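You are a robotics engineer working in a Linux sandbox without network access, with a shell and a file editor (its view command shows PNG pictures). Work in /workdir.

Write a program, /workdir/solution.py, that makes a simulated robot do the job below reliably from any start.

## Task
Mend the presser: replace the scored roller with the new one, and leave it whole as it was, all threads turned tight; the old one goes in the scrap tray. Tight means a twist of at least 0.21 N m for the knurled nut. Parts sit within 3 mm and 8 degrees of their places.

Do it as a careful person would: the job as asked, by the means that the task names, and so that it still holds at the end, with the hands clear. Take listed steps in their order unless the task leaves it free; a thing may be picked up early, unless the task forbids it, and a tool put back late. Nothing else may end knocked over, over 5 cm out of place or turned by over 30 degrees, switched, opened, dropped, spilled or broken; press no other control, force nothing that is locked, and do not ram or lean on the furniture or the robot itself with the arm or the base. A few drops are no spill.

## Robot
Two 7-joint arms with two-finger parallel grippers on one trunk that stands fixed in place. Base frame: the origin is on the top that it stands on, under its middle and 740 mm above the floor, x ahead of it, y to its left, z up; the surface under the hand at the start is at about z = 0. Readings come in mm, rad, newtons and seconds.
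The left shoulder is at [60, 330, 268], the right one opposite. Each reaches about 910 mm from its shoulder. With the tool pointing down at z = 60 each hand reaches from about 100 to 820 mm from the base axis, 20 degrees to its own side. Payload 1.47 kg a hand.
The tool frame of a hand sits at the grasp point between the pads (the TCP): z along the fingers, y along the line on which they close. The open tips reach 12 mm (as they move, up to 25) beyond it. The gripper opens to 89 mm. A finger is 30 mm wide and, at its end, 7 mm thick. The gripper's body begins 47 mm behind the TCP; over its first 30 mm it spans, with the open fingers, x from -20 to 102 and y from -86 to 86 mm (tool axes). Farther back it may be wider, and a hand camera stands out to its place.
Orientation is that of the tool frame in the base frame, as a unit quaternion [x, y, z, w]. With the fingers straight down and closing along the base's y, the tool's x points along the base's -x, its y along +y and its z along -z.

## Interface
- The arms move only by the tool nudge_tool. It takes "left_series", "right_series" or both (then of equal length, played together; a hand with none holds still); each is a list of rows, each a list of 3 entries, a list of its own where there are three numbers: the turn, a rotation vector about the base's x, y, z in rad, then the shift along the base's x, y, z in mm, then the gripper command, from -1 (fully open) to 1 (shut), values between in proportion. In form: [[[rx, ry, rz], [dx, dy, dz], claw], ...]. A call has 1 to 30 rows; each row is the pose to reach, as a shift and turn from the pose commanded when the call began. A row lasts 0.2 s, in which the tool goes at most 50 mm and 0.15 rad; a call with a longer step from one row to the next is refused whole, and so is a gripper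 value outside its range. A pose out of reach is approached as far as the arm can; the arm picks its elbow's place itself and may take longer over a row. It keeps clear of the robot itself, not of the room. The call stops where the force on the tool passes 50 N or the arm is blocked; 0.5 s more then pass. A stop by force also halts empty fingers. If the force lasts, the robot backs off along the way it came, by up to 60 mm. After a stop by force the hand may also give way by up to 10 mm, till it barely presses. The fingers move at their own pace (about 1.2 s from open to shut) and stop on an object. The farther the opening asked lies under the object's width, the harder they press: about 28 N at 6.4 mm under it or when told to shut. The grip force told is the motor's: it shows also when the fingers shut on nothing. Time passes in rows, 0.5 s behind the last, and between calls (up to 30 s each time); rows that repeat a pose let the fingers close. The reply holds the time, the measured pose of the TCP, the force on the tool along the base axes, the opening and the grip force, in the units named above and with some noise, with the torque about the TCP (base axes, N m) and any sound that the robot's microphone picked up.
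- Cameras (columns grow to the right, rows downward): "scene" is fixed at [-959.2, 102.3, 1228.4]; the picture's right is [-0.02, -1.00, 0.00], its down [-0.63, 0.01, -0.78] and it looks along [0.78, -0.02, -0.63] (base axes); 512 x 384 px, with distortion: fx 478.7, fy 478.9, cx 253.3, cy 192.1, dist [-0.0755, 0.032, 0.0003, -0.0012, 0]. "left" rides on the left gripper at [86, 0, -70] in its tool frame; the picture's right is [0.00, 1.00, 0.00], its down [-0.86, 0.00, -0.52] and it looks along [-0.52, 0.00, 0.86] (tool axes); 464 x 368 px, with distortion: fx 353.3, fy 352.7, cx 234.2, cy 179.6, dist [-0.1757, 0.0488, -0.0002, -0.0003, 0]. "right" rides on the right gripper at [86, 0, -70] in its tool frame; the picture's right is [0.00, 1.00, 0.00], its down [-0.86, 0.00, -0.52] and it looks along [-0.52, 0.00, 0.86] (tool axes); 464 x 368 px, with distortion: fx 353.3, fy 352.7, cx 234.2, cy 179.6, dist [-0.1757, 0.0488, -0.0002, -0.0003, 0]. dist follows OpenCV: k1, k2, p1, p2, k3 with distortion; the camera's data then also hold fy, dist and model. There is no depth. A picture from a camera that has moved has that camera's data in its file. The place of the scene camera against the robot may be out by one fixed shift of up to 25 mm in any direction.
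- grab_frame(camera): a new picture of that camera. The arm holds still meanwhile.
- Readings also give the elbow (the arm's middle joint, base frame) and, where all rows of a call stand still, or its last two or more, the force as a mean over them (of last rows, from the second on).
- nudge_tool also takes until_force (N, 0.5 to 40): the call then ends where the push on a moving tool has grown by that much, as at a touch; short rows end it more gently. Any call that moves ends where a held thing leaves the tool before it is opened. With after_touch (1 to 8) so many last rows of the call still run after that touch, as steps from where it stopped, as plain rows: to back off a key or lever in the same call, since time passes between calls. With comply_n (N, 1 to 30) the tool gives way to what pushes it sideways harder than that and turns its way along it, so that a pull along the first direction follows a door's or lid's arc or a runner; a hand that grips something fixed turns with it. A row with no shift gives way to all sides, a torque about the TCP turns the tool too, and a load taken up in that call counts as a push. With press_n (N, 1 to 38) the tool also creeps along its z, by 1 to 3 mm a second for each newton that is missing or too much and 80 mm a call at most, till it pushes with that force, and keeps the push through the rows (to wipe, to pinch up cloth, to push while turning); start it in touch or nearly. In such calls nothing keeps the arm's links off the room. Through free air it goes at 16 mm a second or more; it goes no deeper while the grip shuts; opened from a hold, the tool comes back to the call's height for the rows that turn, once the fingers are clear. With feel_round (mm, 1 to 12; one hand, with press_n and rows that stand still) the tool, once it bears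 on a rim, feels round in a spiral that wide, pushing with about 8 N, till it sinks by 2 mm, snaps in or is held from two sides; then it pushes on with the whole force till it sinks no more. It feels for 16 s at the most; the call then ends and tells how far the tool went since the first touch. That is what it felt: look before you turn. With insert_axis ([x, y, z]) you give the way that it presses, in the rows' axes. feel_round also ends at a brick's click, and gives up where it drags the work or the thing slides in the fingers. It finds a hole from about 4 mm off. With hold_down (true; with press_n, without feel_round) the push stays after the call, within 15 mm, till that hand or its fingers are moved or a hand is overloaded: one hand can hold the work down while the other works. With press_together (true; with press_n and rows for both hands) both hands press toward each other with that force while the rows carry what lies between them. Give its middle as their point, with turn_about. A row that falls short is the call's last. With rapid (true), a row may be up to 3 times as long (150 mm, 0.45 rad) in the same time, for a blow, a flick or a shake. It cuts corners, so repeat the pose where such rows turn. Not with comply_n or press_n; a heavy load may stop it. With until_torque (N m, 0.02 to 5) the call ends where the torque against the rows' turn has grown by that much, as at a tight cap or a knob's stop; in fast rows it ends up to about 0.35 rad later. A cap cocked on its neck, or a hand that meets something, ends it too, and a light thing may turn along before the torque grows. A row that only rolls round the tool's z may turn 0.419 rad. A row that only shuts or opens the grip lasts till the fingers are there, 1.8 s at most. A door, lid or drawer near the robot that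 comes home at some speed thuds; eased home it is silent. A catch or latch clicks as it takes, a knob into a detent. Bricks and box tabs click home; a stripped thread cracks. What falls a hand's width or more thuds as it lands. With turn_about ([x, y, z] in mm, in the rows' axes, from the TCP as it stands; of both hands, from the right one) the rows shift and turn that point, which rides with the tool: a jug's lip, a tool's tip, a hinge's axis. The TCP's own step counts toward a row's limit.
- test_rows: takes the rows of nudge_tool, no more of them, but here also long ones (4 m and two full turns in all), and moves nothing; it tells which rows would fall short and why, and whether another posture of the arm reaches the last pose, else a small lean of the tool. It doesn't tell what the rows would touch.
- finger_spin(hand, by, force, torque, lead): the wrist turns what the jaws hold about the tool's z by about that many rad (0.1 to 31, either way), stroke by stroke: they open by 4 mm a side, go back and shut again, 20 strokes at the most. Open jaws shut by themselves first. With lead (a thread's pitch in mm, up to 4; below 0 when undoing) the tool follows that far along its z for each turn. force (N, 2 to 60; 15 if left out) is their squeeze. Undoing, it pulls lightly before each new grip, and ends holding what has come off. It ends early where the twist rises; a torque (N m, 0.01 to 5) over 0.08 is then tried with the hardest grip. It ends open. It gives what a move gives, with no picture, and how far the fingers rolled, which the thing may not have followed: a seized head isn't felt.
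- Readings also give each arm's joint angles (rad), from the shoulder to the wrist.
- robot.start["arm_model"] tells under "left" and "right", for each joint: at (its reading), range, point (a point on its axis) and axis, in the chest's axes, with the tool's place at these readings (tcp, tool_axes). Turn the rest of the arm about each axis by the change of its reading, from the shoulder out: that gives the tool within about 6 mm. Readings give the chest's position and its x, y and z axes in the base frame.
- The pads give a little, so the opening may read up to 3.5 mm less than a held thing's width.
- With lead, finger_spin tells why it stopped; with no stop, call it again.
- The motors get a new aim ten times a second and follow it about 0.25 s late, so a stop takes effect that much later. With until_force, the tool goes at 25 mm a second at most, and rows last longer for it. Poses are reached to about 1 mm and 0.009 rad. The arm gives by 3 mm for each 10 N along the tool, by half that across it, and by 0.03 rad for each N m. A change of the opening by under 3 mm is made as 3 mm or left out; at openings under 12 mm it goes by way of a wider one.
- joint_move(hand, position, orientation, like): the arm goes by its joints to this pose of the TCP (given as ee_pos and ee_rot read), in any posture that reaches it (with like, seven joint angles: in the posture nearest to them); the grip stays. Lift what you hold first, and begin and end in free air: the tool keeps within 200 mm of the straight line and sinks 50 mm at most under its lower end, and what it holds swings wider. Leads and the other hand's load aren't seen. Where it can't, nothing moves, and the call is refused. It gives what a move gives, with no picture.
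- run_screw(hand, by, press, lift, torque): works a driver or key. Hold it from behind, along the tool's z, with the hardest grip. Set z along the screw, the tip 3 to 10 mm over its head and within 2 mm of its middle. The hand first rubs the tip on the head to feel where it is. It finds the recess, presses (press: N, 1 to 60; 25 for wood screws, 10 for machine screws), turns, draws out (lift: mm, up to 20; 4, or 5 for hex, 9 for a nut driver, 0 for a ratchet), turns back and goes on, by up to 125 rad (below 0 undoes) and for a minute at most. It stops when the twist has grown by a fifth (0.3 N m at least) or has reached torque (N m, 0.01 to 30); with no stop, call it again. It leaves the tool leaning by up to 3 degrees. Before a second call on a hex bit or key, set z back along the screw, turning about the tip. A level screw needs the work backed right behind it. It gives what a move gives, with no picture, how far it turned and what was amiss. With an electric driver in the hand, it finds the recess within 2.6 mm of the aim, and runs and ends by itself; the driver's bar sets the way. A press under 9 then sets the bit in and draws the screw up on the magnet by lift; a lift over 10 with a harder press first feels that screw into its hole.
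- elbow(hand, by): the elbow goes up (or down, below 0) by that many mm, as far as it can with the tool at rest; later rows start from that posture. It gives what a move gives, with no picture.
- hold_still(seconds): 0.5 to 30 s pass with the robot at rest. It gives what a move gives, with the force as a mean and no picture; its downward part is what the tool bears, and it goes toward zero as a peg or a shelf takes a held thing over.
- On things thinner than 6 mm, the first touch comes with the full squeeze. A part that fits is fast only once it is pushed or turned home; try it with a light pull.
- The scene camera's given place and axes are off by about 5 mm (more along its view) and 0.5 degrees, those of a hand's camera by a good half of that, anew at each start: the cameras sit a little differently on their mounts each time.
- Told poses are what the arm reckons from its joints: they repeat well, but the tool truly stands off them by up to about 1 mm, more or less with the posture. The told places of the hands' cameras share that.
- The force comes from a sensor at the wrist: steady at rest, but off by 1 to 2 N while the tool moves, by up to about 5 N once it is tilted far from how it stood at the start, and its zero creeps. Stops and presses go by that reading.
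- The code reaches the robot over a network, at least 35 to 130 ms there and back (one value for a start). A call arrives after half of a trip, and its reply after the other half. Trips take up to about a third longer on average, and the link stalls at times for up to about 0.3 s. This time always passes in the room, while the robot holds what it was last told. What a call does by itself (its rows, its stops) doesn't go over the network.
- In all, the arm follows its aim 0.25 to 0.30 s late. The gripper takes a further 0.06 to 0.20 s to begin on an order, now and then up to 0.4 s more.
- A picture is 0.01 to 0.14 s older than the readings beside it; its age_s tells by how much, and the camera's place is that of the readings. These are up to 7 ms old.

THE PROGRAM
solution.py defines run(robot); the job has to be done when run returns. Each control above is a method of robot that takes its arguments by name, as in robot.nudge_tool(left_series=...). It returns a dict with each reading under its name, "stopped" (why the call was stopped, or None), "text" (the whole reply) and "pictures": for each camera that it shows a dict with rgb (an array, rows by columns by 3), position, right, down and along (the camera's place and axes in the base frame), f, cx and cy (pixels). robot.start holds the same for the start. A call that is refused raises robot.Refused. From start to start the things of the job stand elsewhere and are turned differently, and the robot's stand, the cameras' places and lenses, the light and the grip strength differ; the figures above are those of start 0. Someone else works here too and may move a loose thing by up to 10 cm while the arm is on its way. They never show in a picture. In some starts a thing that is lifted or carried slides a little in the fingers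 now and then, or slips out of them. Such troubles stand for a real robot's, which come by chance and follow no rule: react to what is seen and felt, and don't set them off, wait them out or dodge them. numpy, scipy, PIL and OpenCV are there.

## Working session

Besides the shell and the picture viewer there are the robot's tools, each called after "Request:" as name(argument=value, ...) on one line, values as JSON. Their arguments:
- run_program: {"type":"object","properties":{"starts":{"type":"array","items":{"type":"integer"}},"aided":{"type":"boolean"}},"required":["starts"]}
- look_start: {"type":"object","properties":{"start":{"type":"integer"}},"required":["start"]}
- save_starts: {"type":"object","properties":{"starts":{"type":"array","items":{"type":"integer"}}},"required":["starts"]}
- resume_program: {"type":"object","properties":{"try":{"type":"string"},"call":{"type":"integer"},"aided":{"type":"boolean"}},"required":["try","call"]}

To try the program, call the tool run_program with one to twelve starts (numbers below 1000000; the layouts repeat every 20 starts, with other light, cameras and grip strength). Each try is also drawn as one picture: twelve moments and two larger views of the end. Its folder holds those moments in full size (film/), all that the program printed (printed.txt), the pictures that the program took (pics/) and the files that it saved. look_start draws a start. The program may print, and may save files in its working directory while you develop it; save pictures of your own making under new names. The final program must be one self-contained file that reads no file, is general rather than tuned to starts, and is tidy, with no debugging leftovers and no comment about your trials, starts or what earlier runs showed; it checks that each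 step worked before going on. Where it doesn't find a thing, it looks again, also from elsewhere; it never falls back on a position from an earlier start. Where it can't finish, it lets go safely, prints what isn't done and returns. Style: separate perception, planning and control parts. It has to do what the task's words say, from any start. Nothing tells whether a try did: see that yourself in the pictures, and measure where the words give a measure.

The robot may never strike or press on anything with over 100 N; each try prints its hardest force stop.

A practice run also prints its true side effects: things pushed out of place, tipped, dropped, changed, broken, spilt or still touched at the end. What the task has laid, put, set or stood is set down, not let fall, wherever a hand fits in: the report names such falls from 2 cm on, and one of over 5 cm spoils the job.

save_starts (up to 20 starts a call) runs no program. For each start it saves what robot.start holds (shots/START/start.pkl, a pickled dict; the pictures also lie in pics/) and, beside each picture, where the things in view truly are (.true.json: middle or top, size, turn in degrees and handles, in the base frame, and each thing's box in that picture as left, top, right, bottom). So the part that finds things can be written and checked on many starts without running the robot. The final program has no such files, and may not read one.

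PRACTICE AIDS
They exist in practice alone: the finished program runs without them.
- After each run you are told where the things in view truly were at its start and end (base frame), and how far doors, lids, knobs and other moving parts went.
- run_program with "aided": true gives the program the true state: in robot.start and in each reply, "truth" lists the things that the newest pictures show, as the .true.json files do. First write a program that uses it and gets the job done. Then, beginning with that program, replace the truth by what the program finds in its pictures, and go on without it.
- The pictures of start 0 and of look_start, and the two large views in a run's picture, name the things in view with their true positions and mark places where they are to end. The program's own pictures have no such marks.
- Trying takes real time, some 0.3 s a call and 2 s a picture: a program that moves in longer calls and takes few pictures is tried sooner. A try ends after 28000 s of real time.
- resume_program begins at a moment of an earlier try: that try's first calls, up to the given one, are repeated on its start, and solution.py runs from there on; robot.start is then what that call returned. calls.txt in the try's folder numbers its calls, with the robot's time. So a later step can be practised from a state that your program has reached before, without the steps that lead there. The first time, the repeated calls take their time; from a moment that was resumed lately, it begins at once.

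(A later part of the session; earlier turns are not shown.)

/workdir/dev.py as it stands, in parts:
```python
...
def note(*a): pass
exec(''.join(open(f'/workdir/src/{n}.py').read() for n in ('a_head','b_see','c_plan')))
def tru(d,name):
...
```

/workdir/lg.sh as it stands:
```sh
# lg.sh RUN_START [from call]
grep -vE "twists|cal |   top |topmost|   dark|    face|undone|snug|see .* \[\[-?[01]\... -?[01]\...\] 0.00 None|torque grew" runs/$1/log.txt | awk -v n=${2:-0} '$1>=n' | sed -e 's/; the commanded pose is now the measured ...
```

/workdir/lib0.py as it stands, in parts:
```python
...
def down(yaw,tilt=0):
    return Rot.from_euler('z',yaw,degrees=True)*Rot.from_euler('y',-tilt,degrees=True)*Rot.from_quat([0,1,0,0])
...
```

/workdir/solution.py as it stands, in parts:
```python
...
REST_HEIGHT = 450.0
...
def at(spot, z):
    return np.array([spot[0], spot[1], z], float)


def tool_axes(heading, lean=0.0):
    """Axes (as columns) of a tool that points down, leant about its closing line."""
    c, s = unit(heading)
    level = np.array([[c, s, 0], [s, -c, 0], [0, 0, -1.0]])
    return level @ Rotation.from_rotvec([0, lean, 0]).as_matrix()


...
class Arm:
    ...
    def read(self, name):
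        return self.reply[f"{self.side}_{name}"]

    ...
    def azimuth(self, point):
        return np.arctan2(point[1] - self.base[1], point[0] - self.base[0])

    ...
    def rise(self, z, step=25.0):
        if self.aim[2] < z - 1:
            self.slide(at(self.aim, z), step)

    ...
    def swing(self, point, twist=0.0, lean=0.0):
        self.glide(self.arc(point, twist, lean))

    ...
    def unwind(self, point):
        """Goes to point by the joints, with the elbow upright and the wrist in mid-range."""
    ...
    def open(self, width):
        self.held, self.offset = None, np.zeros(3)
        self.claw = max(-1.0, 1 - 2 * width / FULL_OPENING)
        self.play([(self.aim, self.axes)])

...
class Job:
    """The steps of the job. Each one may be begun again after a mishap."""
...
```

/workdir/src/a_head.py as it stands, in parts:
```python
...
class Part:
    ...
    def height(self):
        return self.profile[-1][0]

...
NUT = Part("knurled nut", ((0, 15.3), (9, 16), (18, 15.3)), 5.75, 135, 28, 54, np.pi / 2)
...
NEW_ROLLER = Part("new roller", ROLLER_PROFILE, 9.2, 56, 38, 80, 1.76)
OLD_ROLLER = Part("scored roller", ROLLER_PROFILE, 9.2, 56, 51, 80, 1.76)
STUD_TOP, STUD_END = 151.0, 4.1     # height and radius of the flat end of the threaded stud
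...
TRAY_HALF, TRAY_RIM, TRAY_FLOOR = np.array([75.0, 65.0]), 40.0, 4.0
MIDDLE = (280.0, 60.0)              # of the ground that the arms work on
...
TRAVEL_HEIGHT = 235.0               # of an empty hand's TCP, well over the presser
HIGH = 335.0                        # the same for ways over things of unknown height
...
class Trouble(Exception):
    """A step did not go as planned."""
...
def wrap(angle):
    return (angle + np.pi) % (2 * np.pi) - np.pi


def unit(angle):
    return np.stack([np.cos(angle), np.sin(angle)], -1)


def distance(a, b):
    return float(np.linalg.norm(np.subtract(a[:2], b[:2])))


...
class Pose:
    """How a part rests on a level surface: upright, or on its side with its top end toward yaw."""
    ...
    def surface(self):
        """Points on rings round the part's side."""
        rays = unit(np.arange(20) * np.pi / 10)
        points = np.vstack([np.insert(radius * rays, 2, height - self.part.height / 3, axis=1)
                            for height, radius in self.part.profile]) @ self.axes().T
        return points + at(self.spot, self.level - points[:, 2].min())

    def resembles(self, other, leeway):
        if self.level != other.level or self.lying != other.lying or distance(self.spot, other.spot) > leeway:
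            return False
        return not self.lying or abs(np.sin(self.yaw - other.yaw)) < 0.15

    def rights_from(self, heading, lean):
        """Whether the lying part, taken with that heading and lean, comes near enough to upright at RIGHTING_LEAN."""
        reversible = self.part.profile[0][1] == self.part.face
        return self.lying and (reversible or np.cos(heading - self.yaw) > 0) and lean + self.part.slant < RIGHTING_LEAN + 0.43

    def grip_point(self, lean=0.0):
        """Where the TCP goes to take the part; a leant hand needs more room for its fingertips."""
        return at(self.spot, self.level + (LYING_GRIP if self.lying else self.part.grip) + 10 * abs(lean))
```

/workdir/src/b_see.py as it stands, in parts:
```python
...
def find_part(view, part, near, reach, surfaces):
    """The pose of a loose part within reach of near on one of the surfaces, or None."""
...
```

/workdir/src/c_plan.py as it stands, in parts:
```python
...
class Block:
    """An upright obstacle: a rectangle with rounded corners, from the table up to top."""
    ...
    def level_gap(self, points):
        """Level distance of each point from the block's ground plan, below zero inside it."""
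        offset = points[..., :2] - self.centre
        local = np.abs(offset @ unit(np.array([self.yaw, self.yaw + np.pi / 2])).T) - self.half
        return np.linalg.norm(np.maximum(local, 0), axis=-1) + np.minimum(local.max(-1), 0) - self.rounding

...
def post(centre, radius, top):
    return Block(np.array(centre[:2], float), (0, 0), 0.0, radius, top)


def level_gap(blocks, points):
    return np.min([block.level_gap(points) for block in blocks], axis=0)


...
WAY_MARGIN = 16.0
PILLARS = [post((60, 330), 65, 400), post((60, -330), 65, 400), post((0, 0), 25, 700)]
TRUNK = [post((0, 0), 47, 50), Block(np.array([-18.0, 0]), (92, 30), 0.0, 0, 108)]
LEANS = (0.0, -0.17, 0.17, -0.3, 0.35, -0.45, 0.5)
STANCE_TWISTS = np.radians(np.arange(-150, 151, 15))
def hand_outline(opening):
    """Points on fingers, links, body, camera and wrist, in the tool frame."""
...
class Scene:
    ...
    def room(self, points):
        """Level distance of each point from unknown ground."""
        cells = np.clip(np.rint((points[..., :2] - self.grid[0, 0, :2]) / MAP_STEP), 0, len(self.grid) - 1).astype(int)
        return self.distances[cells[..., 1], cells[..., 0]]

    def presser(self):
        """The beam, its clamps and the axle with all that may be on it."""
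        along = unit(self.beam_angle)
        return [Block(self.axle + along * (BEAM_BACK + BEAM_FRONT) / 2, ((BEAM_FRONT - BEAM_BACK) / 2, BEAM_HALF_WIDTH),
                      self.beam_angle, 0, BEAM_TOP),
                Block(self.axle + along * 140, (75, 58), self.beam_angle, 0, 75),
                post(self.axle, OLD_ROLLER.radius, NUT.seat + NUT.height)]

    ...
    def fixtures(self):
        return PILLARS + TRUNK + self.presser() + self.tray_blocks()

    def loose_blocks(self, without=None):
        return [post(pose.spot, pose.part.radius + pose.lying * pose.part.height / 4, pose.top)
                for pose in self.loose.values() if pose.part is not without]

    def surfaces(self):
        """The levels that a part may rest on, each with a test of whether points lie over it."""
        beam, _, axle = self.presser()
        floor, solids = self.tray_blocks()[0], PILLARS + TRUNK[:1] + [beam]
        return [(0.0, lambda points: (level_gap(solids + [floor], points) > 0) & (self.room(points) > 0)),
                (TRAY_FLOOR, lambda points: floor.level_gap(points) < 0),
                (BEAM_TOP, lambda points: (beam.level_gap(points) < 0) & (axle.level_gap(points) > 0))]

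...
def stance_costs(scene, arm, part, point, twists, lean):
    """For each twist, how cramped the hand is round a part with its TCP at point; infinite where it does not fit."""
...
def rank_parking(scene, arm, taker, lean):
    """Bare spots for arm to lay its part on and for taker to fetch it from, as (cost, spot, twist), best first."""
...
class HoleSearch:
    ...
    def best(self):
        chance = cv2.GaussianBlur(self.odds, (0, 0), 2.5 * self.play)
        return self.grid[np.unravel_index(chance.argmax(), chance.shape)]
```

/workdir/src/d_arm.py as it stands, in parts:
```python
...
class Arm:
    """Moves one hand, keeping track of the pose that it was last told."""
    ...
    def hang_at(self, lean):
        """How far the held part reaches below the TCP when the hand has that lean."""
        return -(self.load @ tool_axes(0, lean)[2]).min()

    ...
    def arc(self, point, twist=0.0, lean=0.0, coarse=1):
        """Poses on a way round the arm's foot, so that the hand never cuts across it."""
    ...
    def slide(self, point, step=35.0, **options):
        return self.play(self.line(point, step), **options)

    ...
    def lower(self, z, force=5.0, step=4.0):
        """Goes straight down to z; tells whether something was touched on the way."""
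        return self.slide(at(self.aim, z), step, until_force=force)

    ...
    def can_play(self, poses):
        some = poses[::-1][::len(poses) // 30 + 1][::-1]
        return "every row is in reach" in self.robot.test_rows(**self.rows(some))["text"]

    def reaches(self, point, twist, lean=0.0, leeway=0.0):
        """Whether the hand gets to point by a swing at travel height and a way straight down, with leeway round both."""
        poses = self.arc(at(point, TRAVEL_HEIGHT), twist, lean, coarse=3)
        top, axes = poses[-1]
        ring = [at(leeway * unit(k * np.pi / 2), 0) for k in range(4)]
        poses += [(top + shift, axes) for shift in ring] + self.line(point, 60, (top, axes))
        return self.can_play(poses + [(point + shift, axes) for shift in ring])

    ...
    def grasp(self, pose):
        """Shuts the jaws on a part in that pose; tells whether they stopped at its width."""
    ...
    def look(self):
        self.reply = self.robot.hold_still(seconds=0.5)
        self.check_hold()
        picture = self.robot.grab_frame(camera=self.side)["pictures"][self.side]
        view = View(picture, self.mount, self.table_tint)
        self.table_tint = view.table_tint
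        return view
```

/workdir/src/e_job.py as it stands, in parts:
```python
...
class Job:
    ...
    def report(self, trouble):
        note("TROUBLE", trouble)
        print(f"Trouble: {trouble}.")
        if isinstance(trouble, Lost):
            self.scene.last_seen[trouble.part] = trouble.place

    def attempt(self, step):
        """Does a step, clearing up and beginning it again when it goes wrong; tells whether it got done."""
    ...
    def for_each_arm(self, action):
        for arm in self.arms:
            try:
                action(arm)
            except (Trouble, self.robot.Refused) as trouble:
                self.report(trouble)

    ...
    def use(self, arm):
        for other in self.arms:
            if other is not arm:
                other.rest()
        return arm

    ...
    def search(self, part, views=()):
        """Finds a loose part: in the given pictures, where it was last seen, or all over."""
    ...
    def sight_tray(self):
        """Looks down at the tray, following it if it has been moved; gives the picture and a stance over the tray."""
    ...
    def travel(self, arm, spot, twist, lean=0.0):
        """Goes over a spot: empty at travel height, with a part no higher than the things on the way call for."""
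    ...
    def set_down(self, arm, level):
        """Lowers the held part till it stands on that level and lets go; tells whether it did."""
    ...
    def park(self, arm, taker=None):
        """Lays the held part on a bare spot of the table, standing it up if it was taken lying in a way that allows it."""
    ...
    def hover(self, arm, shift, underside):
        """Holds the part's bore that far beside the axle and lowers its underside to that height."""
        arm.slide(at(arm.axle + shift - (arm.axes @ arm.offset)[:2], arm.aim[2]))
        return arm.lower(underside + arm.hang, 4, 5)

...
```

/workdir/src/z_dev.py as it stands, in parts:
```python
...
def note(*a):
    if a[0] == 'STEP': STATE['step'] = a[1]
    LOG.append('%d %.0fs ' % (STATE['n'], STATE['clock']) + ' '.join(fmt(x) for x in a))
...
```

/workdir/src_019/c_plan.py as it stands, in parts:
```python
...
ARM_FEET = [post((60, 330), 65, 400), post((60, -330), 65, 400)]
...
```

Request:
run_program(starts=[61,63,47,55], aided=true)

```text
start 61: the program ran to its end; ended at 804 s after 477 calls; force stops 0; side effects: none; picture: runs/020_start61/film.png
truly, at the start (base frame, mm): roller middle [116.0, -169.0, 35.0], turned -19.0 degrees; retaining washer middle [188.0, 10.0, 131.0], turned -135.0 degrees; knurled nut middle [188.0, 10.0, 144.0], turned -135.0 degrees; scored roller middle [188.0, 10.0, 91.0], turned -135.0 degrees; scrap top [309.0, 215.0, 4.0], turned -119.0 degrees; leaflet middle [521.0, 99.0, 133.0], turned -136.0 degrees; scrap tray middle [309.0, 215.0, 20.0], turned -119.0 degrees
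truly, at the end (base frame, mm): roller middle [188.0, 10.0, 91.0], turned 26.0 degrees; retaining washer middle [188.0, 10.0, 131.0], turned -115.0 degrees; knurled nut middle [188.0, 10.0, 144.0], turned -97.0 degrees; scored roller middle [308.0, 215.0, 39.0], turned -112.0 degrees; scrap top [309.0, 215.0, 4.0], turned -119.0 degrees
Trouble: the retaining washer slipped from the hand.
The nut is tightened with 0.40 N m.

start 63: the program ran to its end; ended at 311 s after 179 calls; force stops 0; side effects: none; picture: runs/020_start63/film.png
truly, at the start (base frame, mm): roller middle [39.0, -100.0, 35.0], turned 76.0 degrees; retaining washer middle [188.0, 10.0, 131.0], turned -135.0 degrees; knurled nut middle [188.0, 10.0, 144.0], turned -135.0 degrees; scored roller middle [188.0, 10.0, 91.0], turned -135.0 degrees; scrap top [249.0, 219.0, 4.0], turned -143.0 degrees; leaflet middle [589.0, 151.0, 133.0], turned -155.0 degrees; scrap tray middle [249.0, 219.0, 20.0], turned -143.0 degrees
truly, at the end (base frame, mm): roller middle [39.0, -100.0, 35.0], turned 76.0 degrees; retaining washer middle [188.0, 10.0, 131.0], turned -135.0 degrees; knurled nut middle [108.0, 130.0, 9.0], turned -71.0 degrees; scored roller middle [188.0, 10.0, 91.0], turned -135.0 degrees; scrap top [249.0, 219.0, 4.0], turned -143.0 degrees
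Trouble: the right arm stopped: out of reach.
Trouble: the right arm stopped: out of reach.
Trouble: the right arm stopped: out of reach.
Trouble: the right arm stopped: out of reach.
Trouble: the right arm stopped: out of reach.
Trouble: the right arm stopped: out of reach.
Trouble: the right arm stopped: out of reach.
Trouble: the right arm stopped: out of reach.
Not done: taking off the nut; taking off the washer; putting the scored roller in the scrap tray; fitting the new roller; refitting the washer; refitting and tightening the nut.

start 47: the program ran to its end; ended at 688 s after 379 calls; force stops 0; side effects: none; picture: runs/020_start47/film.png
truly, at the start (base frame, mm): roller middle [58.0, -144.0, 35.0], turned 129.0 degrees; retaining washer middle [188.0, 10.0, 131.0], turned -135.0 degrees; knurled nut middle [188.0, 10.0, 144.0], turned -135.0 degrees; scored roller middle [188.0, 10.0, 91.0], turned -135.0 degrees; scrap top [354.0, 105.0, 4.0], turned -95.0 degrees; scrap tray middle [354.0, 105.0, 20.0], turned -95.0 degrees; leaflet middle [642.0, 58.0, 133.0], turned -135.0 degrees
truly, at the end (base frame, mm): roller middle [188.0, 10.0, 91.0], turned 155.0 degrees; retaining washer middle [188.0, 11.0, 131.0], turned -115.0 degrees; knurled nut middle [188.0, 10.0, 144.0], turned -96.0 degrees; scored roller middle [352.0, 107.0, 39.0], turned -124.0 degrees; scrap top [354.0, 105.0, 4.0], turned -95.0 degrees
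The nut is tightened with 0.37 N m.

start 55: the program ran to its end; ended at 890 s after 530 calls; force stops 0; side effects: none; picture: runs/020_start55/film.png
truly, at the start (base frame, mm): roller middle [116.0, 19.0, 35.0], turned -136.0 degrees; retaining washer middle [330.0, 151.0, 131.0], turned -135.0 degrees; knurled nut middle [330.0, 151.0, 144.0], turned -135.0 degrees; scored roller middle [330.0, 151.0, 91.0], turned -135.0 degrees; scrap top [418.0, 287.0, 4.0], turned -111.0 degrees; scrap tray middle [418.0, 287.0, 20.0], turned -111.0 degrees; leaflet middle [763.0, 174.0, 133.0], turned -139.0 degrees
truly, at the end (base frame, mm): roller middle [329.0, 151.0, 91.0], turned -103.0 degrees; retaining washer middle [329.0, 151.0, 131.0], turned 179.0 degrees; knurled nut middle [330.0, 151.0, 144.0], turned -134.0 degrees; scored roller middle [416.0, 289.0, 39.0], turned -124.0 degrees; scrap top [418.0, 287.0, 4.0], turned -111.0 degrees; spindle grease tin middle [193.0, -504.0, 33.0], turned -121.0 degrees
Trouble: the new roller did not go onto the axle.
Trouble: the retaining washer slipped from the hand.
The nut is tightened with 0.38 N m.
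```

```bash
cd /workdir && sh lg.sh 020_start63 140 200 | head -20; echo; sh lg.sh 020_start61 140 210; echo; sh lg.sh 020_start55 140 200 | grep -v "in hand"
```

```text
154 269s park nut [107.94 130.12] 1.57 0.00 21.70
155 269s way nut [188.01 10.07 186.34] [107.94 130.12] [194 194 194 194 159 124]
159 278s down nut True 0.26
162 282s   > right None [right hand out of reach, approached as far as the arm can: row 7 (row 7: the arm would meet the other arm; short by 25.0 mm and 0.0 rad)] [107.70 130.40 188.20] 54.40 
162 282s TROUBLE the right arm stopped: out of reach
165 288s   > right None [right hand out of reach, approached as far as the arm can: row 1 (row 1: the arm would meet the other arm; short by 23.0 mm and 0.0 rad)] [107.70 130.40 188.00] 54.40 
165 288s TROUBLE the right arm stopped: out of reach
166 288s   > right None [right hand out of reach, approached as far as the arm can: row 1 (row 1: the arm would meet the other arm; short by 23.0 mm and 0.0 rad)] [107.70 130.40 188.00] 54.40 
166 288s TROUBLE the right arm stopped: out of reach
169 294s   > right None [right hand out of reach, approached as far as the arm can: row 1 (row 1: the arm would meet the other arm; short by 23.0 mm and 0.0 rad)] [107.70 130.40 188.00] 54.40 
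169 294s TROUBLE the right arm stopped: out of reach
170 295s   > right None [right hand out of reach, approached as far as the arm can: row 1 (row 1: the arm would meet the other arm; short by 23.0 mm and 0.0 rad)] [107.70 130.40 188.00] 54.40 
170 295s TROUBLE the right arm stopped: out of reach
173 301s   > right None [right hand out of reach, approached as far as the arm can: row 1 (row 1: the arm would meet the other arm; short by 23.0 mm and 0.0 rad)] [107.70 130.40 188.00] 54.40 
173 301s TROUBLE the right arm stopped: out of reach
174 302s   > right None [right hand out of reach, approached as far as the arm can: row 1 (row 1: the arm would meet the other arm; short by 23.0 mm and 0.0 rad)] [107.70 130.40 188.00] 54.40 
174 302s TROUBLE the right arm stopped: out of reach
177 308s   > right None [right hand out of reach, approached as far as the arm can: row 1 (row 1: the arm would meet the other arm; short by 23.0 mm and 0.0 rad)] [107.70 130.40 188.00] 54.40 
177 308s TROUBLE the right arm stopped: out of reach
178 308s   > right None [right hand out of reach, approached as far as the arm can: row 1 (row 1: the arm would meet the other arm; short by 24.0 mm and 0.0 rad)] [107.70 130.40 188.00] 54.40 

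153 284s park nut [128.07 109.69] 0.00 0.00 18.01
154 284s way nut [188.06 9.70 185.54] [128.07 109.69] [193 193 193 193 193 193 193 158 123 92 92]
158 293s down nut True 0.66
164 301s     now nut [128.00 110.00 9.00] tilt 0 was [188.00 10.00 144.00]
164 301s STEP taking off the washer
173 314s   > right stopped in row 6 (right hand): the held thing left the tool [] [188.50 9.80 174.20] 27.90 
173 314s TROUBLE the washer slipped from the hand
187 334s park washer [248.07 89.69] 0.00 0.00 24.57
188 334s way washer [188.07 9.69 182.20] [248.07 89.69] [194 194 194 194 159]
192 344s down washer True 0.20
198 351s     now washer [248.00 90.00 4.00] tilt 0 was [188.00 10.00 131.00]
198 351s STEP putting the scored roller in the scrap tray
205 360s stance scored roller left 0.00 0.00 9.38 [310.00 218.00] 10
215 382s way scored roller [187.88 9.97 208.40] [307.00 215.00] [220 249 249 249 249 249 249 249 249 249]
219 392s down scored roller True -0.30
223 397s stance scored roller left 0.00 0.00 9.27 [307.00 215.00] 10
227 401s     now scored roller [308.00 215.00 39.00] tilt 0 was [188.00 10.00 91.00]
227 401s STEP fitting the new roller
282 405s stance new roller left -1.57 0.35 42.25 [114.84 -166.80] 10
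287 418s see new roller [[0.82 -2.26] 0.00 None]
300 437s park new roller [128.07 -90.31] -1.57 0.35 31.84
301 437s way new roller [115.49 -169.23 57.50] [128.07 -90.31] [57 76 111 111]
305 446s down new roller True 0.10
309 450s stance new roller left -1.57 0.00 12.52 [128.11 -90.22] 10
314 455s     now roller [129.00 -91.00 35.00] tilt 0 was [116.00 -169.00 35.00]
327 474s way new roller [128.49 -90.84 54.00] [187.88 9.97] [82 110 138 167 202 207 207 207 207 207]
332 486s roller 65.90 [-0.23 -0.36] [187.80 9.80 103.90]
339 496s     now roller [188.00 10.00 91.00] tilt 0 was [129.00 -91.00 35.00]
339 496s STEP refitting the washer
346 506s stance washer right 0.00 0.00 19.72 [248.08 89.82] 10
365 535s way washer [248.14 89.79 41.50] [188.07 9.69] [70 100 129 159 194 194 194 194]
370 541s     in hand washer [0.80 -0.00 21.60] tilt 0 w 43.60
370 541s hold 1.05 0.14 0.90 [-0.05 0.16 17.40] 25.40
373 544s washer 149.80 [0.26 0.71]
376 546s     in hand washer [0.70 -0.10 21.70] tilt 1 w 43.60
376 546s hold 1.04 0.26 0.86 [0.15 -0.15 17.40] 25.40
379 553s washer 126.60 [0.04 0.60]
385 559s     now washer [188.00 10.00 131.00] tilt 0 was [188.00 11.00 158.00]
385 559s STEP refitting and tightening the nut
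389 562s stance nut right 0.00 0.00 1.68 [128.08 109.69] 10
408 588s way nut [128.45 110.69 44.00] [188.07 9.69] [68 92 92 127 162 197 197 197 197 197 197 197]
414 595s     in hand nut [-1.00 0.30 19.60] tilt 0 w 31.70
414 595s hold 1.01 -1.23 0.91 [-1.06 -0.41 10.50] 28.50
417 599s nut 148.30 [0.03 0.42]
418 616s felt 142.52 [0.85 -1.16] None
419 622s turned 141.50 [-0.74 1.08] [-6.60 10.90 3.30] [0.02 0.18 0.01]
469 791s tight 0.40 0.00 2
474 795s     now nut [188.00 10.00 144.00] tilt 0 was [189.00 10.00 172.00]

153 263s park nut [269.87 -8.31] 0.00 0.00 20.29
154 263s way nut [329.89 151.68 187.98] [269.87 -8.31] [195 195 195 195 195 195 195 195 195 191 191 157 157 139 113 113 79 79 108 108 108]
158 274s down nut True 0.32
164 282s     now nut [269.00 -9.00 9.00] tilt 0 was [330.00 151.00 144.00]
164 282s STEP taking off the washer
174 295s park washer [169.87 -48.31] 0.00 0.00 20.77
175 295s way washer [329.87 151.69 182.50] [169.87 -48.31] [194 194 194 194 191 156 121 111 111 111]
179 304s down washer True 0.20
185 313s     now washer [169.00 -48.00 4.00] tilt 0 was [330.00 151.00 131.00]
185 313s STEP putting the scored roller in the scrap tray
189 315s stance scored roller left -0.26 0.00 7.63 [418.00 287.00] 10
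200 337s way scored roller [329.87 151.69 208.00] [415.00 290.00] [220 220 220 220 191 156 121]
203 343s down scored roller True 17.30
207 347s stance scored roller left -0.26 0.00 7.60 [415.00 290.00] 10
211 351s     now scored roller [416.00 289.00 39.00] tilt 0 was [330.00 151.00 91.00]
211 351s STEP fitting the new roller
218 361s stance new roller right -0.79 0.00 20.79 [119.61 23.22] 10
223 370s see new roller [[-3.04 -3.86] 0.00 None]
236 388s way new roller [116.18 19.41 54.00] [329.76 151.29] [81 108 135 162 162 127 122 137 172 207 207 207 207]
237 391s   ! width 57.10 -> 51.60 new roller [329.90 151.50 206.90]
240 395s roller 143.00 [-0.03 0.40] [329.40 151.60 181.10]
244 400s roller 142.90 [0.17 -0.80] [329.60 150.40 181.00]
248 405s roller 134.40 [-0.23 -0.60] [329.20 150.60 172.50]
252 409s roller 144.10 [1.67 0.50] [331.10 151.70 182.20]
256 414s roller 140.50 [-1.23 -0.20] [328.20 151.00 178.60]
260 418s roller 144.60 [-0.63 2.50] [328.80 153.70 182.70]
264 423s roller 132.20 [1.97 -0.20] [331.40 151.00 170.30]
268 428s roller 145.00 [0.47 1.70] [329.90 152.90 183.10]
272 433s roller 136.00 [-0.13 -1.80] [329.30 149.40 174.10]
276 437s roller 145.20 [-1.63 1.70] [327.80 152.90 183.30]
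280 442s roller 132.10 [2.27 -0.80] [331.70 150.40 170.20]
284 447s roller 143.40 [-2.03 -1.60] [327.40 149.60 181.50]
288 452s roller 136.20 [0.87 -1.80] [330.30 149.40 174.30]
292 456s roller 144.90 [-2.13 -0.70] [327.30 150.50 183.00]
296 460s roller 147.00 [2.17 2.20] [331.60 153.40 185.10]
300 464s roller 146.20 [-1.93 0.70] [327.50 151.90 184.30]
304 469s roller 137.20 [-0.13 -2.00] [329.30 149.20 175.30]
308 473s roller 146.60 [1.87 -2.40] [331.30 148.80 184.70]
312 480s roller 137.90 [-0.73 -2.20] [328.70 149.00 176.00]
316 484s roller 148.30 [3.47 0.80] [332.90 152.00 186.40]
317 485s TROUBLE the new roller did not go onto the axle
320 490s park new roller [189.87 51.69] 0.00 0.00 17.99
321 490s way new roller [333.03 151.80 197.10] [189.87 51.69] [207 207 207 207 207 172 137 122 122]
324 498s down new roller True 22.70
330 505s     now roller [188.00 49.00 35.00] tilt 0 was [116.00 19.00 35.00]
331 505s stance new roller right 0.00 0.00 0.46 [189.80 51.67] 10
336 510s see new roller [[-1.54 -2.56] 0.00 None]
349 529s way new roller [187.62 49.28 54.00] [329.76 151.29] [88 122 137 172 207 207 207 207]
354 541s roller 65.50 [0.01 0.18] [329.90 151.70 104.20]
361 548s     now roller [329.00 151.00 91.00] tilt 0 was [188.00 49.00 35.00]
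361 548s STEP refitting the washer
368 559s stance washer left 0.00 0.00 0.28 [169.81 -48.26] 10
387 588s way washer [170.33 -48.38 41.50] [329.87 151.69] [59 59 86 121 156 191 194 194 194 194]
388 589s   ! width 42.50 -> 8.40 washer [248.80 13.50 129.40]
388 589s   > left stopped in row 5 (left hand): the held thing left the tool [] [248.80 13.50 129.40] 8.40 
388 589s TROUBLE the washer slipped from the hand
395 601s     now washer [194.00 -33.00 4.00] tilt 0 was [169.00 -48.00 4.00]
399 605s found washer [195.28 -32.61] 0.00 None
402 612s stance washer right -0.26 0.00 1.85 [195.28 -32.61] 10
421 639s way washer [193.85 -33.69 41.50] [329.76 151.29] [60 87 122 125 160 195 195 195 195]
426 646s hold 1.03 1.80 0.87 [-0.23 -0.36 18.00] 26.00
429 652s washer 126.60 [-0.07 0.20]
435 658s     now washer [329.00 151.00 131.00] tilt 0 was [329.00 152.00 167.00]
435 658s STEP refitting and tightening the nut
442 669s stance nut left 0.00 0.00 0.36 [269.81 -8.29] 10
461 696s way nut [270.41 -9.07 44.00] [329.87 151.69] [44 44 61 79 79 113 113 139 157 157 191 191 197 197 197 197 197 197 197 197 197]
467 705s hold 0.97 -1.73 0.86 [-1.04 -0.28 10.00] 28.00
470 709s nut 143.70 [-0.21 -0.22]
471 716s turned 142.70 [0.39 -0.09] [0.00 1.70 3.10] [-0.08 0.11 0.04]
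522 877s tight 0.38 -0.01 2
527 882s     now nut [330.00 151.00 144.00] tilt 0 was [329.00 151.00 172.00]
```

```bash
cd /workdir && cat > build.sh <<'E'
cd /workdir
if [ "$1" = final ]; then cat src/[a-e]_*.py | grep -vE '^\s*note\(' > solution.py
elif [ -n "$1" ]; then cat src/[a-e]_*.py stage/$1.py src/z_dev.py > solution.py
else cat src/[a-e]_*.py src/z_dev.py > solution.py; fi
python -c "import ast;ast.parse(open('solution.py').read())"
E
mkdir -p stage && cat > stage/probe.py <<'E'

import re
def run(robot):
    job = Job(robot)
    for arm in job.arms:
        arm.rise(REST_HEIGHT); arm.unwind(arm.rest_point)
    arm = job.hands['right']
    arm.swing(at((200, 0), 335))
    first = True
    for spot in [(108, 130), (140, 130), (170, 130), (108, 190), (108, 70), (108, 0), (108, -70), (60, -100), (10, -77), (39, -100)]:
        for tw in (-1.57, -0.8, 0, 0.8, 1.57):
            for lean in (0,) if spot[0] > 100 else (0, -0.17, 0.17):
                axes = tool_axes(arm.azimuth(spot) + tw, lean)
                poses = [(at(spot, z), axes) for z in np.arange(330, 29, -12.)]
                t = robot.test_rows(**arm.rows(poses))['text']
                if first and 'every row' not in t: print(t[:900]); first = False
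                rows = re.findall(r'row (\d+): ([^;)]*)', t)
                note(spot, tw, lean, 'ok' if 'every row is in reach' in t else ' '.join('%d%s' % (330 - 12 * (int(r) - 1), 'A' if 'other arm' in w else 'B' if 'body' in w else '?') for r, w in rows) + ' | ' + t[:60])
E
sh build.sh probe
```

```text
(no output)
```

Request:
run_program(starts=[63], aided=true)

```text
start 63: the program ran to its end; ended at 18 s after 85 calls; force stops 0; side effects: none; picture: runs/021_start63/film.png
truly, at the start (base frame, mm): roller middle [39.0, -100.0, 35.0], turned 76.0 degrees; retaining washer middle [188.0, 10.0, 131.0], turned -135.0 degrees; knurled nut middle [188.0, 10.0, 144.0], turned -135.0 degrees; scored roller middle [188.0, 10.0, 91.0], turned -135.0 degrees; scrap top [249.0, 219.0, 4.0], turned -143.0 degrees; leaflet middle [589.0, 151.0, 133.0], turned -155.0 degrees; scrap tray middle [249.0, 219.0, 20.0], turned -143.0 degrees
truly, at the end (base frame, mm): roller middle [39.0, -100.0, 35.0], turned 76.0 degrees; retaining washer middle [188.0, 10.0, 131.0], turned -135.0 degrees; knurled nut middle [188.0, 10.0, 144.0], turned -135.0 degrees; scored roller middle [188.0, 10.0, 91.0], turned -135.0 degrees; scrap top [249.0, 219.0, 4.0], turned -143.0 degrees; scrap tray middle [249.0, 219.0, 20.0], turned -143.0 degrees
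right hand would fall short: row 7, 8, 9, 10, 11, 12, 13, 14, 15, 16, 17, 18, 19, 20, 21, 22, 23, 24, 25, 26 (row 7: the arm would meet the other arm; short by 5.0 mm and 0.0 rad; another posture of the arm reaches the last pose)
```

```bash
cd /workdir && cut -d' ' -f3- runs/021_start63/log.txt | sed 's/| right hand would fall short: row/|/' | cut -c1-70 | grep -v " ok$" ; grep -c " ok$" runs/021_start63/log.txt
```

```text
[108 130] -1.57 0 258A | 7, 8, 9, 10, 11, 12, 13, 14
[108 130] -0.80 0 294A | 4, 5, 6, 7, 8, 9, 10, 11, 1
[108 130] 0 0 258A | 7, 8, 9, 10, 11, 12, 13, 14
[108 130] 0.80 0 306A | 3, 4, 5, 6, 7, 8, 9, 10, 11
[108 130] 1.57 0 258A | 7, 8, 9, 10, 11, 12, 13, 14
[140 130] -0.80 0 258A | 7, 8, 9, 10, 11, 12, 13, 14
[140 130] 0.80 0 282A | 5, 6, 7, 8, 9, 10, 11, 12, 
[170 130] 0.80 0 234A | 9, 10, 11, 12, 13, 14, 15, 
[108 190] -1.57 0 330A | 1, 2, 3, 4, 5, 6, 7, 8, 9, 
[108 190] -0.80 0 330A | 1, 2, 3, 4, 5, 6, 7, 8, 9, 
[108 190] 0 0 330A | 1, 2, 3, 4, 5, 6, 7, 8, 9, 
[108 190] 0.80 0 330A | 1, 2, 3, 4, 5, 6, 7, 8, 9, 
[108 190] 1.57 0 330A | 1, 2, 3, 4, 5, 6, 7, 8, 9, 
[108 0] 0 0 42B | 25, 26 (row 25: the arm wou
[108 0] 1.57 0 90B | 21, 22, 23, 24, 25, 26 (row
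[60 -100] -0.80 -0.17 30B | 26 (row 26: the arm would m
[60 -100] 0.80 0 78B | 22, 23, 24, 25, 26 (row 22:
[60 -100] 0.80 -0.17 174B | 14, 15, 16, 17, 18, 19, 20,
[10 -77] -1.57 0 162B | 15, 16, 17, 18, 19, 20, 21,
[10 -77] -1.57 -0.17 138B | 17, 18, 19, 20, 21, 22, 23,
[10 -77] -1.57 0.17 198B | 12, 13, 14, 15, 16, 17, 18,
[10 -77] -0.80 0 54B | 24, 25, 26 (row 24: the arm
[10 -77] -0.80 -0.17 270B | 6, 7, 8, 9, 10, 11, 12, 13,
[10 -77] -0.80 0.17 54B | 24, 25, 26 (row 24: the arm
[10 -77] 0 0 162B | 15, 16, 17, 18, 19, 20, 21,
[10 -77] 0 -0.17 174B | 14, 15, 16, 17, 18, 19, 20,
[10 -77] 0 0.17 150B | 16, 17, 18, 19, 20, 21, 22,
[10 -77] 0.80 0 330B | 1, 2, 3, 4, 5, 6, 7, 8, 9, 
[10 -77] 0.80 -0.17 330B | 1, 2, 3, 4, 5, 6, 7, 8, 9, 
[10 -77] 0.80 0.17 258B | 7, 8, 9, 10, 11, 12, 13, 14
[10 -77] 1.57 0 162B | 15, 16, 17, 18, 19, 20, 21,
[10 -77] 1.57 -0.17 198B | 12, 13, 14, 15, 16, 17, 18,
[10 -77] 1.57 0.17 138B | 17, 18, 19, 20, 21, 22, 23,
[39 -100] -1.57 0 54B | 24, 25, 26 (row 24: the arm
[39 -100] -1.57 -0.17 54B | 24, 25, 26 (row 24: the arm
[39 -100] -1.57 0.17 54B | 24, 25, 26 (row 24: the arm
[39 -100] 0 0 30B | 26 (row 26: the arm would m
[39 -100] 0 -0.17 54B | 24, 25, 26 (row 24: the arm
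[39 -100] 0.80 -0.17 258B | 7, 8, 9, 10, 11, 12, 13, 14
[39 -100] 1.57 0 54B | 24, 25, 26 (row 24: the arm
[39 -100] 1.57 -0.17 66B | 23, 25, 26 (row 23: the arm
[39 -100] 1.57 0.17 42B | 25, 26 (row 25: the arm wou
38
```

View /workdir/runs/020_start63/film.png

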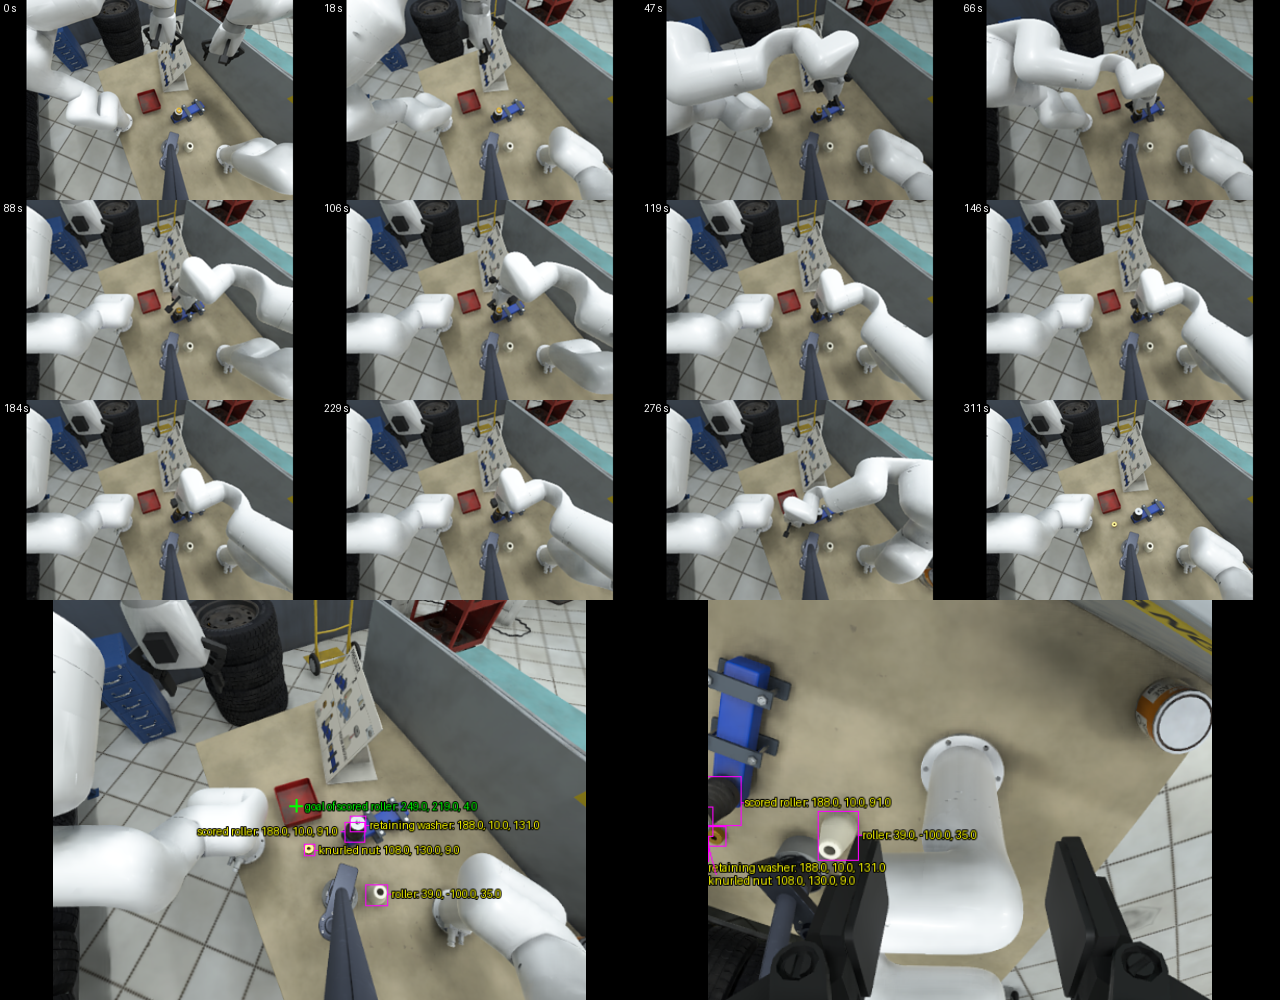

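```bash
cd /workdir && cat > ed.py <<'E'
class F:
    def __init__(s,n): s.p=f'/workdir/src/{n}.py'; s.s=open(s.p).read()
    def __enter__(s): return s
    def __exit__(s,e,*a):
        if not e: open(s.p,'w').write(s.s)
    def rep(s,a,b,n=1):
        assert s.s.count(a)>=1 and (n==0 or s.s.count(a)==n),(s.s.count(a),a); s.s=s.s.replace(a,b)
    def sub(s,a,b,new):
        i=s.s.index(a); j=s.s.index(b,i) if b else len(s.s); s.s=s.s[:i]+new+s.s[j:]
E
python - <<'E'
from ed import F
with F('c_plan') as f:
    f.sub('def rank_stances(','def rank_parking(','''@dataclass(frozen=True)
class Stance:
    """A way to hold a part: with which arm, how turned and leant, and with the TCP at what height."""
    arm: "Arm"
    twist: float
    lean: float
    height: float


def rank_stances(scene, arms, pose):
    """Ways to hold a part in that pose, each with its cost; a tall part may also be taken by its upper end."""
    costs = {}
    for arm, lean, higher in product(arms, LEANS, (0, 24) if pose.top - pose.level > 60 else (0,)):
        azimuth, point = arm.azimuth(pose.spot), pose.grip_point(lean) + [0, 0, higher]
        twists = wrap(pose.yaw - azimuth + np.array([0, np.pi])) if pose.lying else STANCE_TWISTS
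        for twist, cost in zip(twists, stance_costs(scene, arm, pose.part, point, twists, lean)):
            if cost < np.inf:
                manner = -40 if pose.rights_from(azimuth + twist, lean) else 100 * abs(lean) + 3 * higher
                costs[Stance(arm, twist, lean, point[2])] = cost + manner
    return costs


''')
    f.rep("    room, gaps, pillars = scene.room(spots), level_gap(scene.fixtures(), spots), level_gap(PILLARS, spots)\n",
          "    room, gaps = scene.room(spots), level_gap(scene.fixtures(), spots)\n    cramp = np.maximum(0, 200 - level_gap(ARM_FEET, spots)) + np.maximum(0, 130 - MAST.level_gap(spots))\n")
    f.rep("0.2 * np.maximum(0, 140 - pillars)\n             + (0.04","0.3 * cramp + (0.04")
    f.rep("    costs = (0.15 * np.max","    costs = 0.15 * np.max"); f.rep("crossing) * length)","crossing) * length")
    f.rep("PILLARS = [post((60, 330), 65, 400), post((60, -330), 65, 400), post((0, 0), 25, 700)]\nTRUNK = [post((0, 0), 47, 50), Block(np.array([-18.0, 0]), (92, 30), 0.0, 0, 108)]",
          "ARM_FEET = [post((60, 330), 65, 400), post((60, -330), 65, 400)]\nMAST, MAST_FOOT, MAST_CLAMP = post((0, 0), 25, 700), post((0, 0), 47, 50), Block(np.array([-18.0, 0]), (92, 30), 0.0, 0, 108)")
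    f.rep("return PILLARS + TRUNK + self.presser()","return ARM_FEET + [MAST, MAST_FOOT, MAST_CLAMP] + self.presser()")
    f.rep("PILLARS + TRUNK[:1] + [beam]","ARM_FEET + [MAST_FOOT, beam]")
    f.rep("scene.loose_blocks(part) + PILLARS","scene.loose_blocks(part) + ARM_FEET")
with F('d_arm') as f:
    f.rep('''        hand = hand_outline(self.read("grip_width"))
        return np.vstack([hand, self.load]) if self.held else hand
''','''        """Points on the hand and on its load, also as that would hang after sliding down in the fingers."""
        hand = hand_outline(self.read("grip_width"))
        return np.vstack([hand, self.load, self.load - self.held.height / 3 * self.axes[2]]) if self.held else hand

    @property
    def over_stud(self):
        """Height of the TCP at which the held part is clear of the stud even if it has slid down."""
        return STUD_TOP + self.hang + self.held.height / 3 + 4

    @property
    def has_slid(self):
        return self.read("grip_width") < self.held_width - 2.5

    @property
    def holds_well(self):
        return abs(self.lean) < 0.1 and not self.load_lies and self.hang < self.held.grip + 8
''')
    f.rep("        self.claw, self.held = -1.0, None\n","        self.claw, self.held, self.held_width = -1.0, None, 0.0\n")
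    f.rep('''            self.held, self.load = part, (pose.surface() - self.tcp) @ tool_axes(self.heading, self.lean)
''','''            self.held, self.held_width = part, self.read("grip_width")
            self.load = (pose.surface() - self.tcp) @ tool_axes(self.heading, self.lean)
''')
    f.sub('    def reaches(','    def unwind(','''    def reaches(self, point, twist, lean=0.0, leeway=0.0):
        """Whether the hand gets to point by a swing at travel height and a way straight down, with leeway round both."""
        poses = self.arc(at(point, TRAVEL_HEIGHT), twist, lean, coarse=4)
        top, axes = poses[-1]
        descent = np.vstack([[top] * 3, np.linspace(top, point, 12), [point] * 3])
        return self.can_play(poses + [(stop + at(leeway * unit(k * np.pi / 2), 0), axes) for k, stop in enumerate(descent)])

    def get_clear(self):
        """Rises to travel height, stepping aside where the robot's own body is in the way."""
        for _ in range(3):
            try:
                return self.rise(TRAVEL_HEIGHT)
            except Trouble:
                aside = np.subtract(MIDDLE, self.aim[:2])
                self.slide(self.aim + at(25 * aside / np.linalg.norm(aside), 0), 5, until_force=8)
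        self.unwind(self.rest_point)

''')
    f.rep("some = poses[::-1][::len(poses) // 30 + 1][::-1]","some = [poses[k] for k in np.linspace(0, len(poses) - 1, min(len(poses), 30)).round().astype(int)]")
with F('e_job') as f:
    f.rep("ATTEMPTS = 4","ATTEMPTS = 6")
    f.rep("        self.nut_level = NUT.seat       # of","        self.stances_tried = []\n        self.nut_level = NUT.seat       # of")
    f.rep("arm.slide(at(arm.aim, STUD_TOP + arm.hang + 6), 4, until_force=12)","arm.slide(at(arm.aim, arm.over_stud), 4, until_force=12)")
    f.rep("arm.slide(at(arm.aim, STUD_TOP + arm.hang + 6), 4, until_force=20)","arm.slide(at(arm.aim, arm.over_stud), 4, until_force=20)")
    f.rep("arm.rise(STUD_TOP + arm.hang + 10, 6)","arm.rise(arm.over_stud, 6)")
    f.rep("< 15 and arm.underside < STUD_TOP + 5","< 15 and arm.aim[2] < arm.over_stud")
    f.rep('''arm.read("grip_width") + 20))
        arm.rise(TRAVEL_HEIGHT)''','''arm.read("grip_width") + 20))
        arm.get_clear()''')
    f.sub('    def sight_tray(','            view = arm.look()','''    def sight_tray(self):
        """Looks down at the tray, following it if it has been moved; gives the picture and a stance over the tray."""
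        for _ in range(4):
            centre = self.scene.tray[0]
            stance = self.stance(Pose(OLD_ROLLER, centre, TRAY_FLOOR + 10), self.workers)
            arm, heading = stance.arm, stance.arm.azimuth(centre) + stance.twist
            arm.rise(HIGH)
            arm.swing(at(centre + (25 - 380 * stance.lean) * unit(heading), HIGH), stance.twist, stance.lean)
''')
    f.sub('    def stance(','    def set_down(','''    def stance(self, pose, arms, preferred=()):
        """The stance best suited to hold a part in that pose among those that can be reached; a fresh one if in doubt."""
        costs = rank_stances(self.scene, arms, pose)
        for stance in costs:
            repeats = sum(part is pose.part and distance(spot, pose.spot) < 15 and tried.arm is stance.arm
                          and abs(tried.twist - stance.twist) < 0.4 for part, spot, tried in self.stances_tried)
            costs[stance] += 10 * max(0, repeats - 1) - 40 * (stance.arm in preferred)
        ranking = sorted(product(costs, (10, 3)), key=lambda choice: costs[choice[0]] - 4 * choice[1])
        for stance, leeway in ranking:
            self.use(stance.arm).rise(TRAVEL_HEIGHT)
            if stance.arm.reaches(at(pose.spot, stance.height), stance.twist, stance.lean, leeway):
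                note("stance", pose.part.name, stance.arm.side, stance.twist, stance.lean, stance.height, costs[stance], pose.spot, leeway)
                self.stances_tried.append((pose.part, pose.spot, stance))
                return stance
        raise Trouble(f"no hand gets to where the {pose.part.name} is needed")

    def pick_up(self, part, takers):
        """Takes a loose part, following it if it has been moved; gives the arm that holds it."""
        loose = self.scene.loose
        for _ in range(6):
            if part not in loose:
                self.search(part)
            stance = self.stance(loose[part], self.arms, takers)
            arm = stance.arm
            arm.open(part.opening)
            self.travel(arm, loose[part].spot, stance.twist, stance.lean)
            arm.lower(min(TRAVEL_HEIGHT, loose[part].top + 220 + 330 * min(stance.lean, 0)) - 1)
            if self.close_in(stance, part) and arm.grasp(loose[part]):
                del loose[part]
                arm.rise(arm.aim[2] + WAY_MARGIN, 8)
                return arm
            arm.open(part.opening)
            arm.rise(TRAVEL_HEIGHT)
        raise Trouble(f"the {part.name} could not be picked up")

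    def fetch(self, part, takers):
        """Gives one of those arms holding the part upright from straight above, by way of a better spot if need be."""
        for _ in range(5):
            arm = self.pick_up(part, takers)
            if arm in takers and arm.holds_well:
                return arm
            self.park(arm, takers[0])
        raise Trouble(f"the {part.name} could not be taken from straight above")

    def close_in(self, stance, part):
        """Comes down round a part in stages, looking before each; tells whether it got there."""
        scene, arm = self.scene, stance.arm
        top = scene.loose[part].top
        for stage, (z, leeway) in enumerate(((top + 60, 20), (top + 18, 8), (stance.height, 4))):
            expected = scene.loose.pop(part)
            scene.last_seen[part] = expected.spot
            pose = find_part(arm.look(), part, expected.spot, 130, scene.surfaces())
            note("see", part.name, pose and (pose.spot - expected.spot, pose.level, pose.yaw))
            if pose or stage > 0:
                scene.loose[part] = pose or expected
            if not pose or not pose.resembles(expected, leeway):
                return False
            arm.slide(at(pose.spot, arm.aim[2]))
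            if arm.lower(max(z, stance.height), step=5):
                return False
        return True

''')
    f.rep("arm.reaches(at(spot, arm.hang_at(lean)), twist, lean, 5)","arm.reaches(at(spot, arm.hang_at(lean)), twist, lean, 12)")
    f.rep("        view, (arm, twist, lean) = self.sight_tray()\n","        view, stance = self.sight_tray()\n        arm = stance.arm\n")
    f.rep("self.travel(arm, self.scene.tray[0], twist, lean)","self.travel(arm, self.scene.tray[0], stance.twist, stance.lean)")
    f.rep('''        for _ in range(20):
            if not self.hover(arm, search.best(), STUD_TOP + 5):''','''        for _ in range(20):
            if arm.has_slid:
                raise Trouble("the new roller slid in the fingers")
            if not self.hover(arm, search.best(), STUD_TOP + 5):''')
E
sed -i 's/STATE\[.w.\] = w if f.held else None/STATE["w"] = w if f.claw == 1 else None/' src/z_dev.py
cat > stage/tumble.py <<'E'

def run(robot):
    """dev: lays or drops a part in random ways and has it fetched again"""
    job = Job(robot); rng = np.random.default_rng(int(abs(robot.start['left_ee_pos'][0] * 10 + robot.start['right_ee_pos'][1] * 1000)) + SEED)
    job.attempt(job.get_ready); scene = job.scene
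    if PART is NUT: job.attempt(job.remove_nut)
    for k in range(ROUNDS):
        note('STEP', 'round %d' % k); got = []
        if not job.attempt(lambda: got.append(job.fetch(PART, job.workers))): print('round', k, 'FAILED'); break
        arm = got[-1]
        if k == ROUNDS - 1: job.park(arm); print('all rounds done'); break
        try:
            for _ in range(200):
                spot = scene.axle + rng.uniform(-230, 230, 2); lean = rng.choice([1.25, 1.25, 1.0]); twist = rng.uniform(-2, 2)
                if scene.room(spot) < 100 or level_gap(scene.fixtures() + scene.loose_blocks(), spot) < 55: continue
                z = arm.hang_at(lean) + 15
                if stance_costs(scene, arm, PART, at(spot, z), np.array([twist]), lean)[0] < 60 and arm.reaches(at(spot, z), twist, lean, 10): break
            else: print('no place'); job.park(arm); continue
            note('LAY', spot, twist, lean, np.degrees(arm.azimuth(spot) + twist))
            job.travel(arm, spot, twist, lean); arm.lower(z, 6, 5); arm.open(88); arm.rise(TRAVEL_HEIGHT)
            scene.last_seen[PART] = spot
        except Trouble as t:
            job.report(t); job.for_each_arm(job.empty_hand)
    job.for_each_arm(Arm.rest)
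SEED, PART, ROUNDS = 0, NEW_ROLLER, 6
E
sh build.sh tumble
```

```text
(no output)
```

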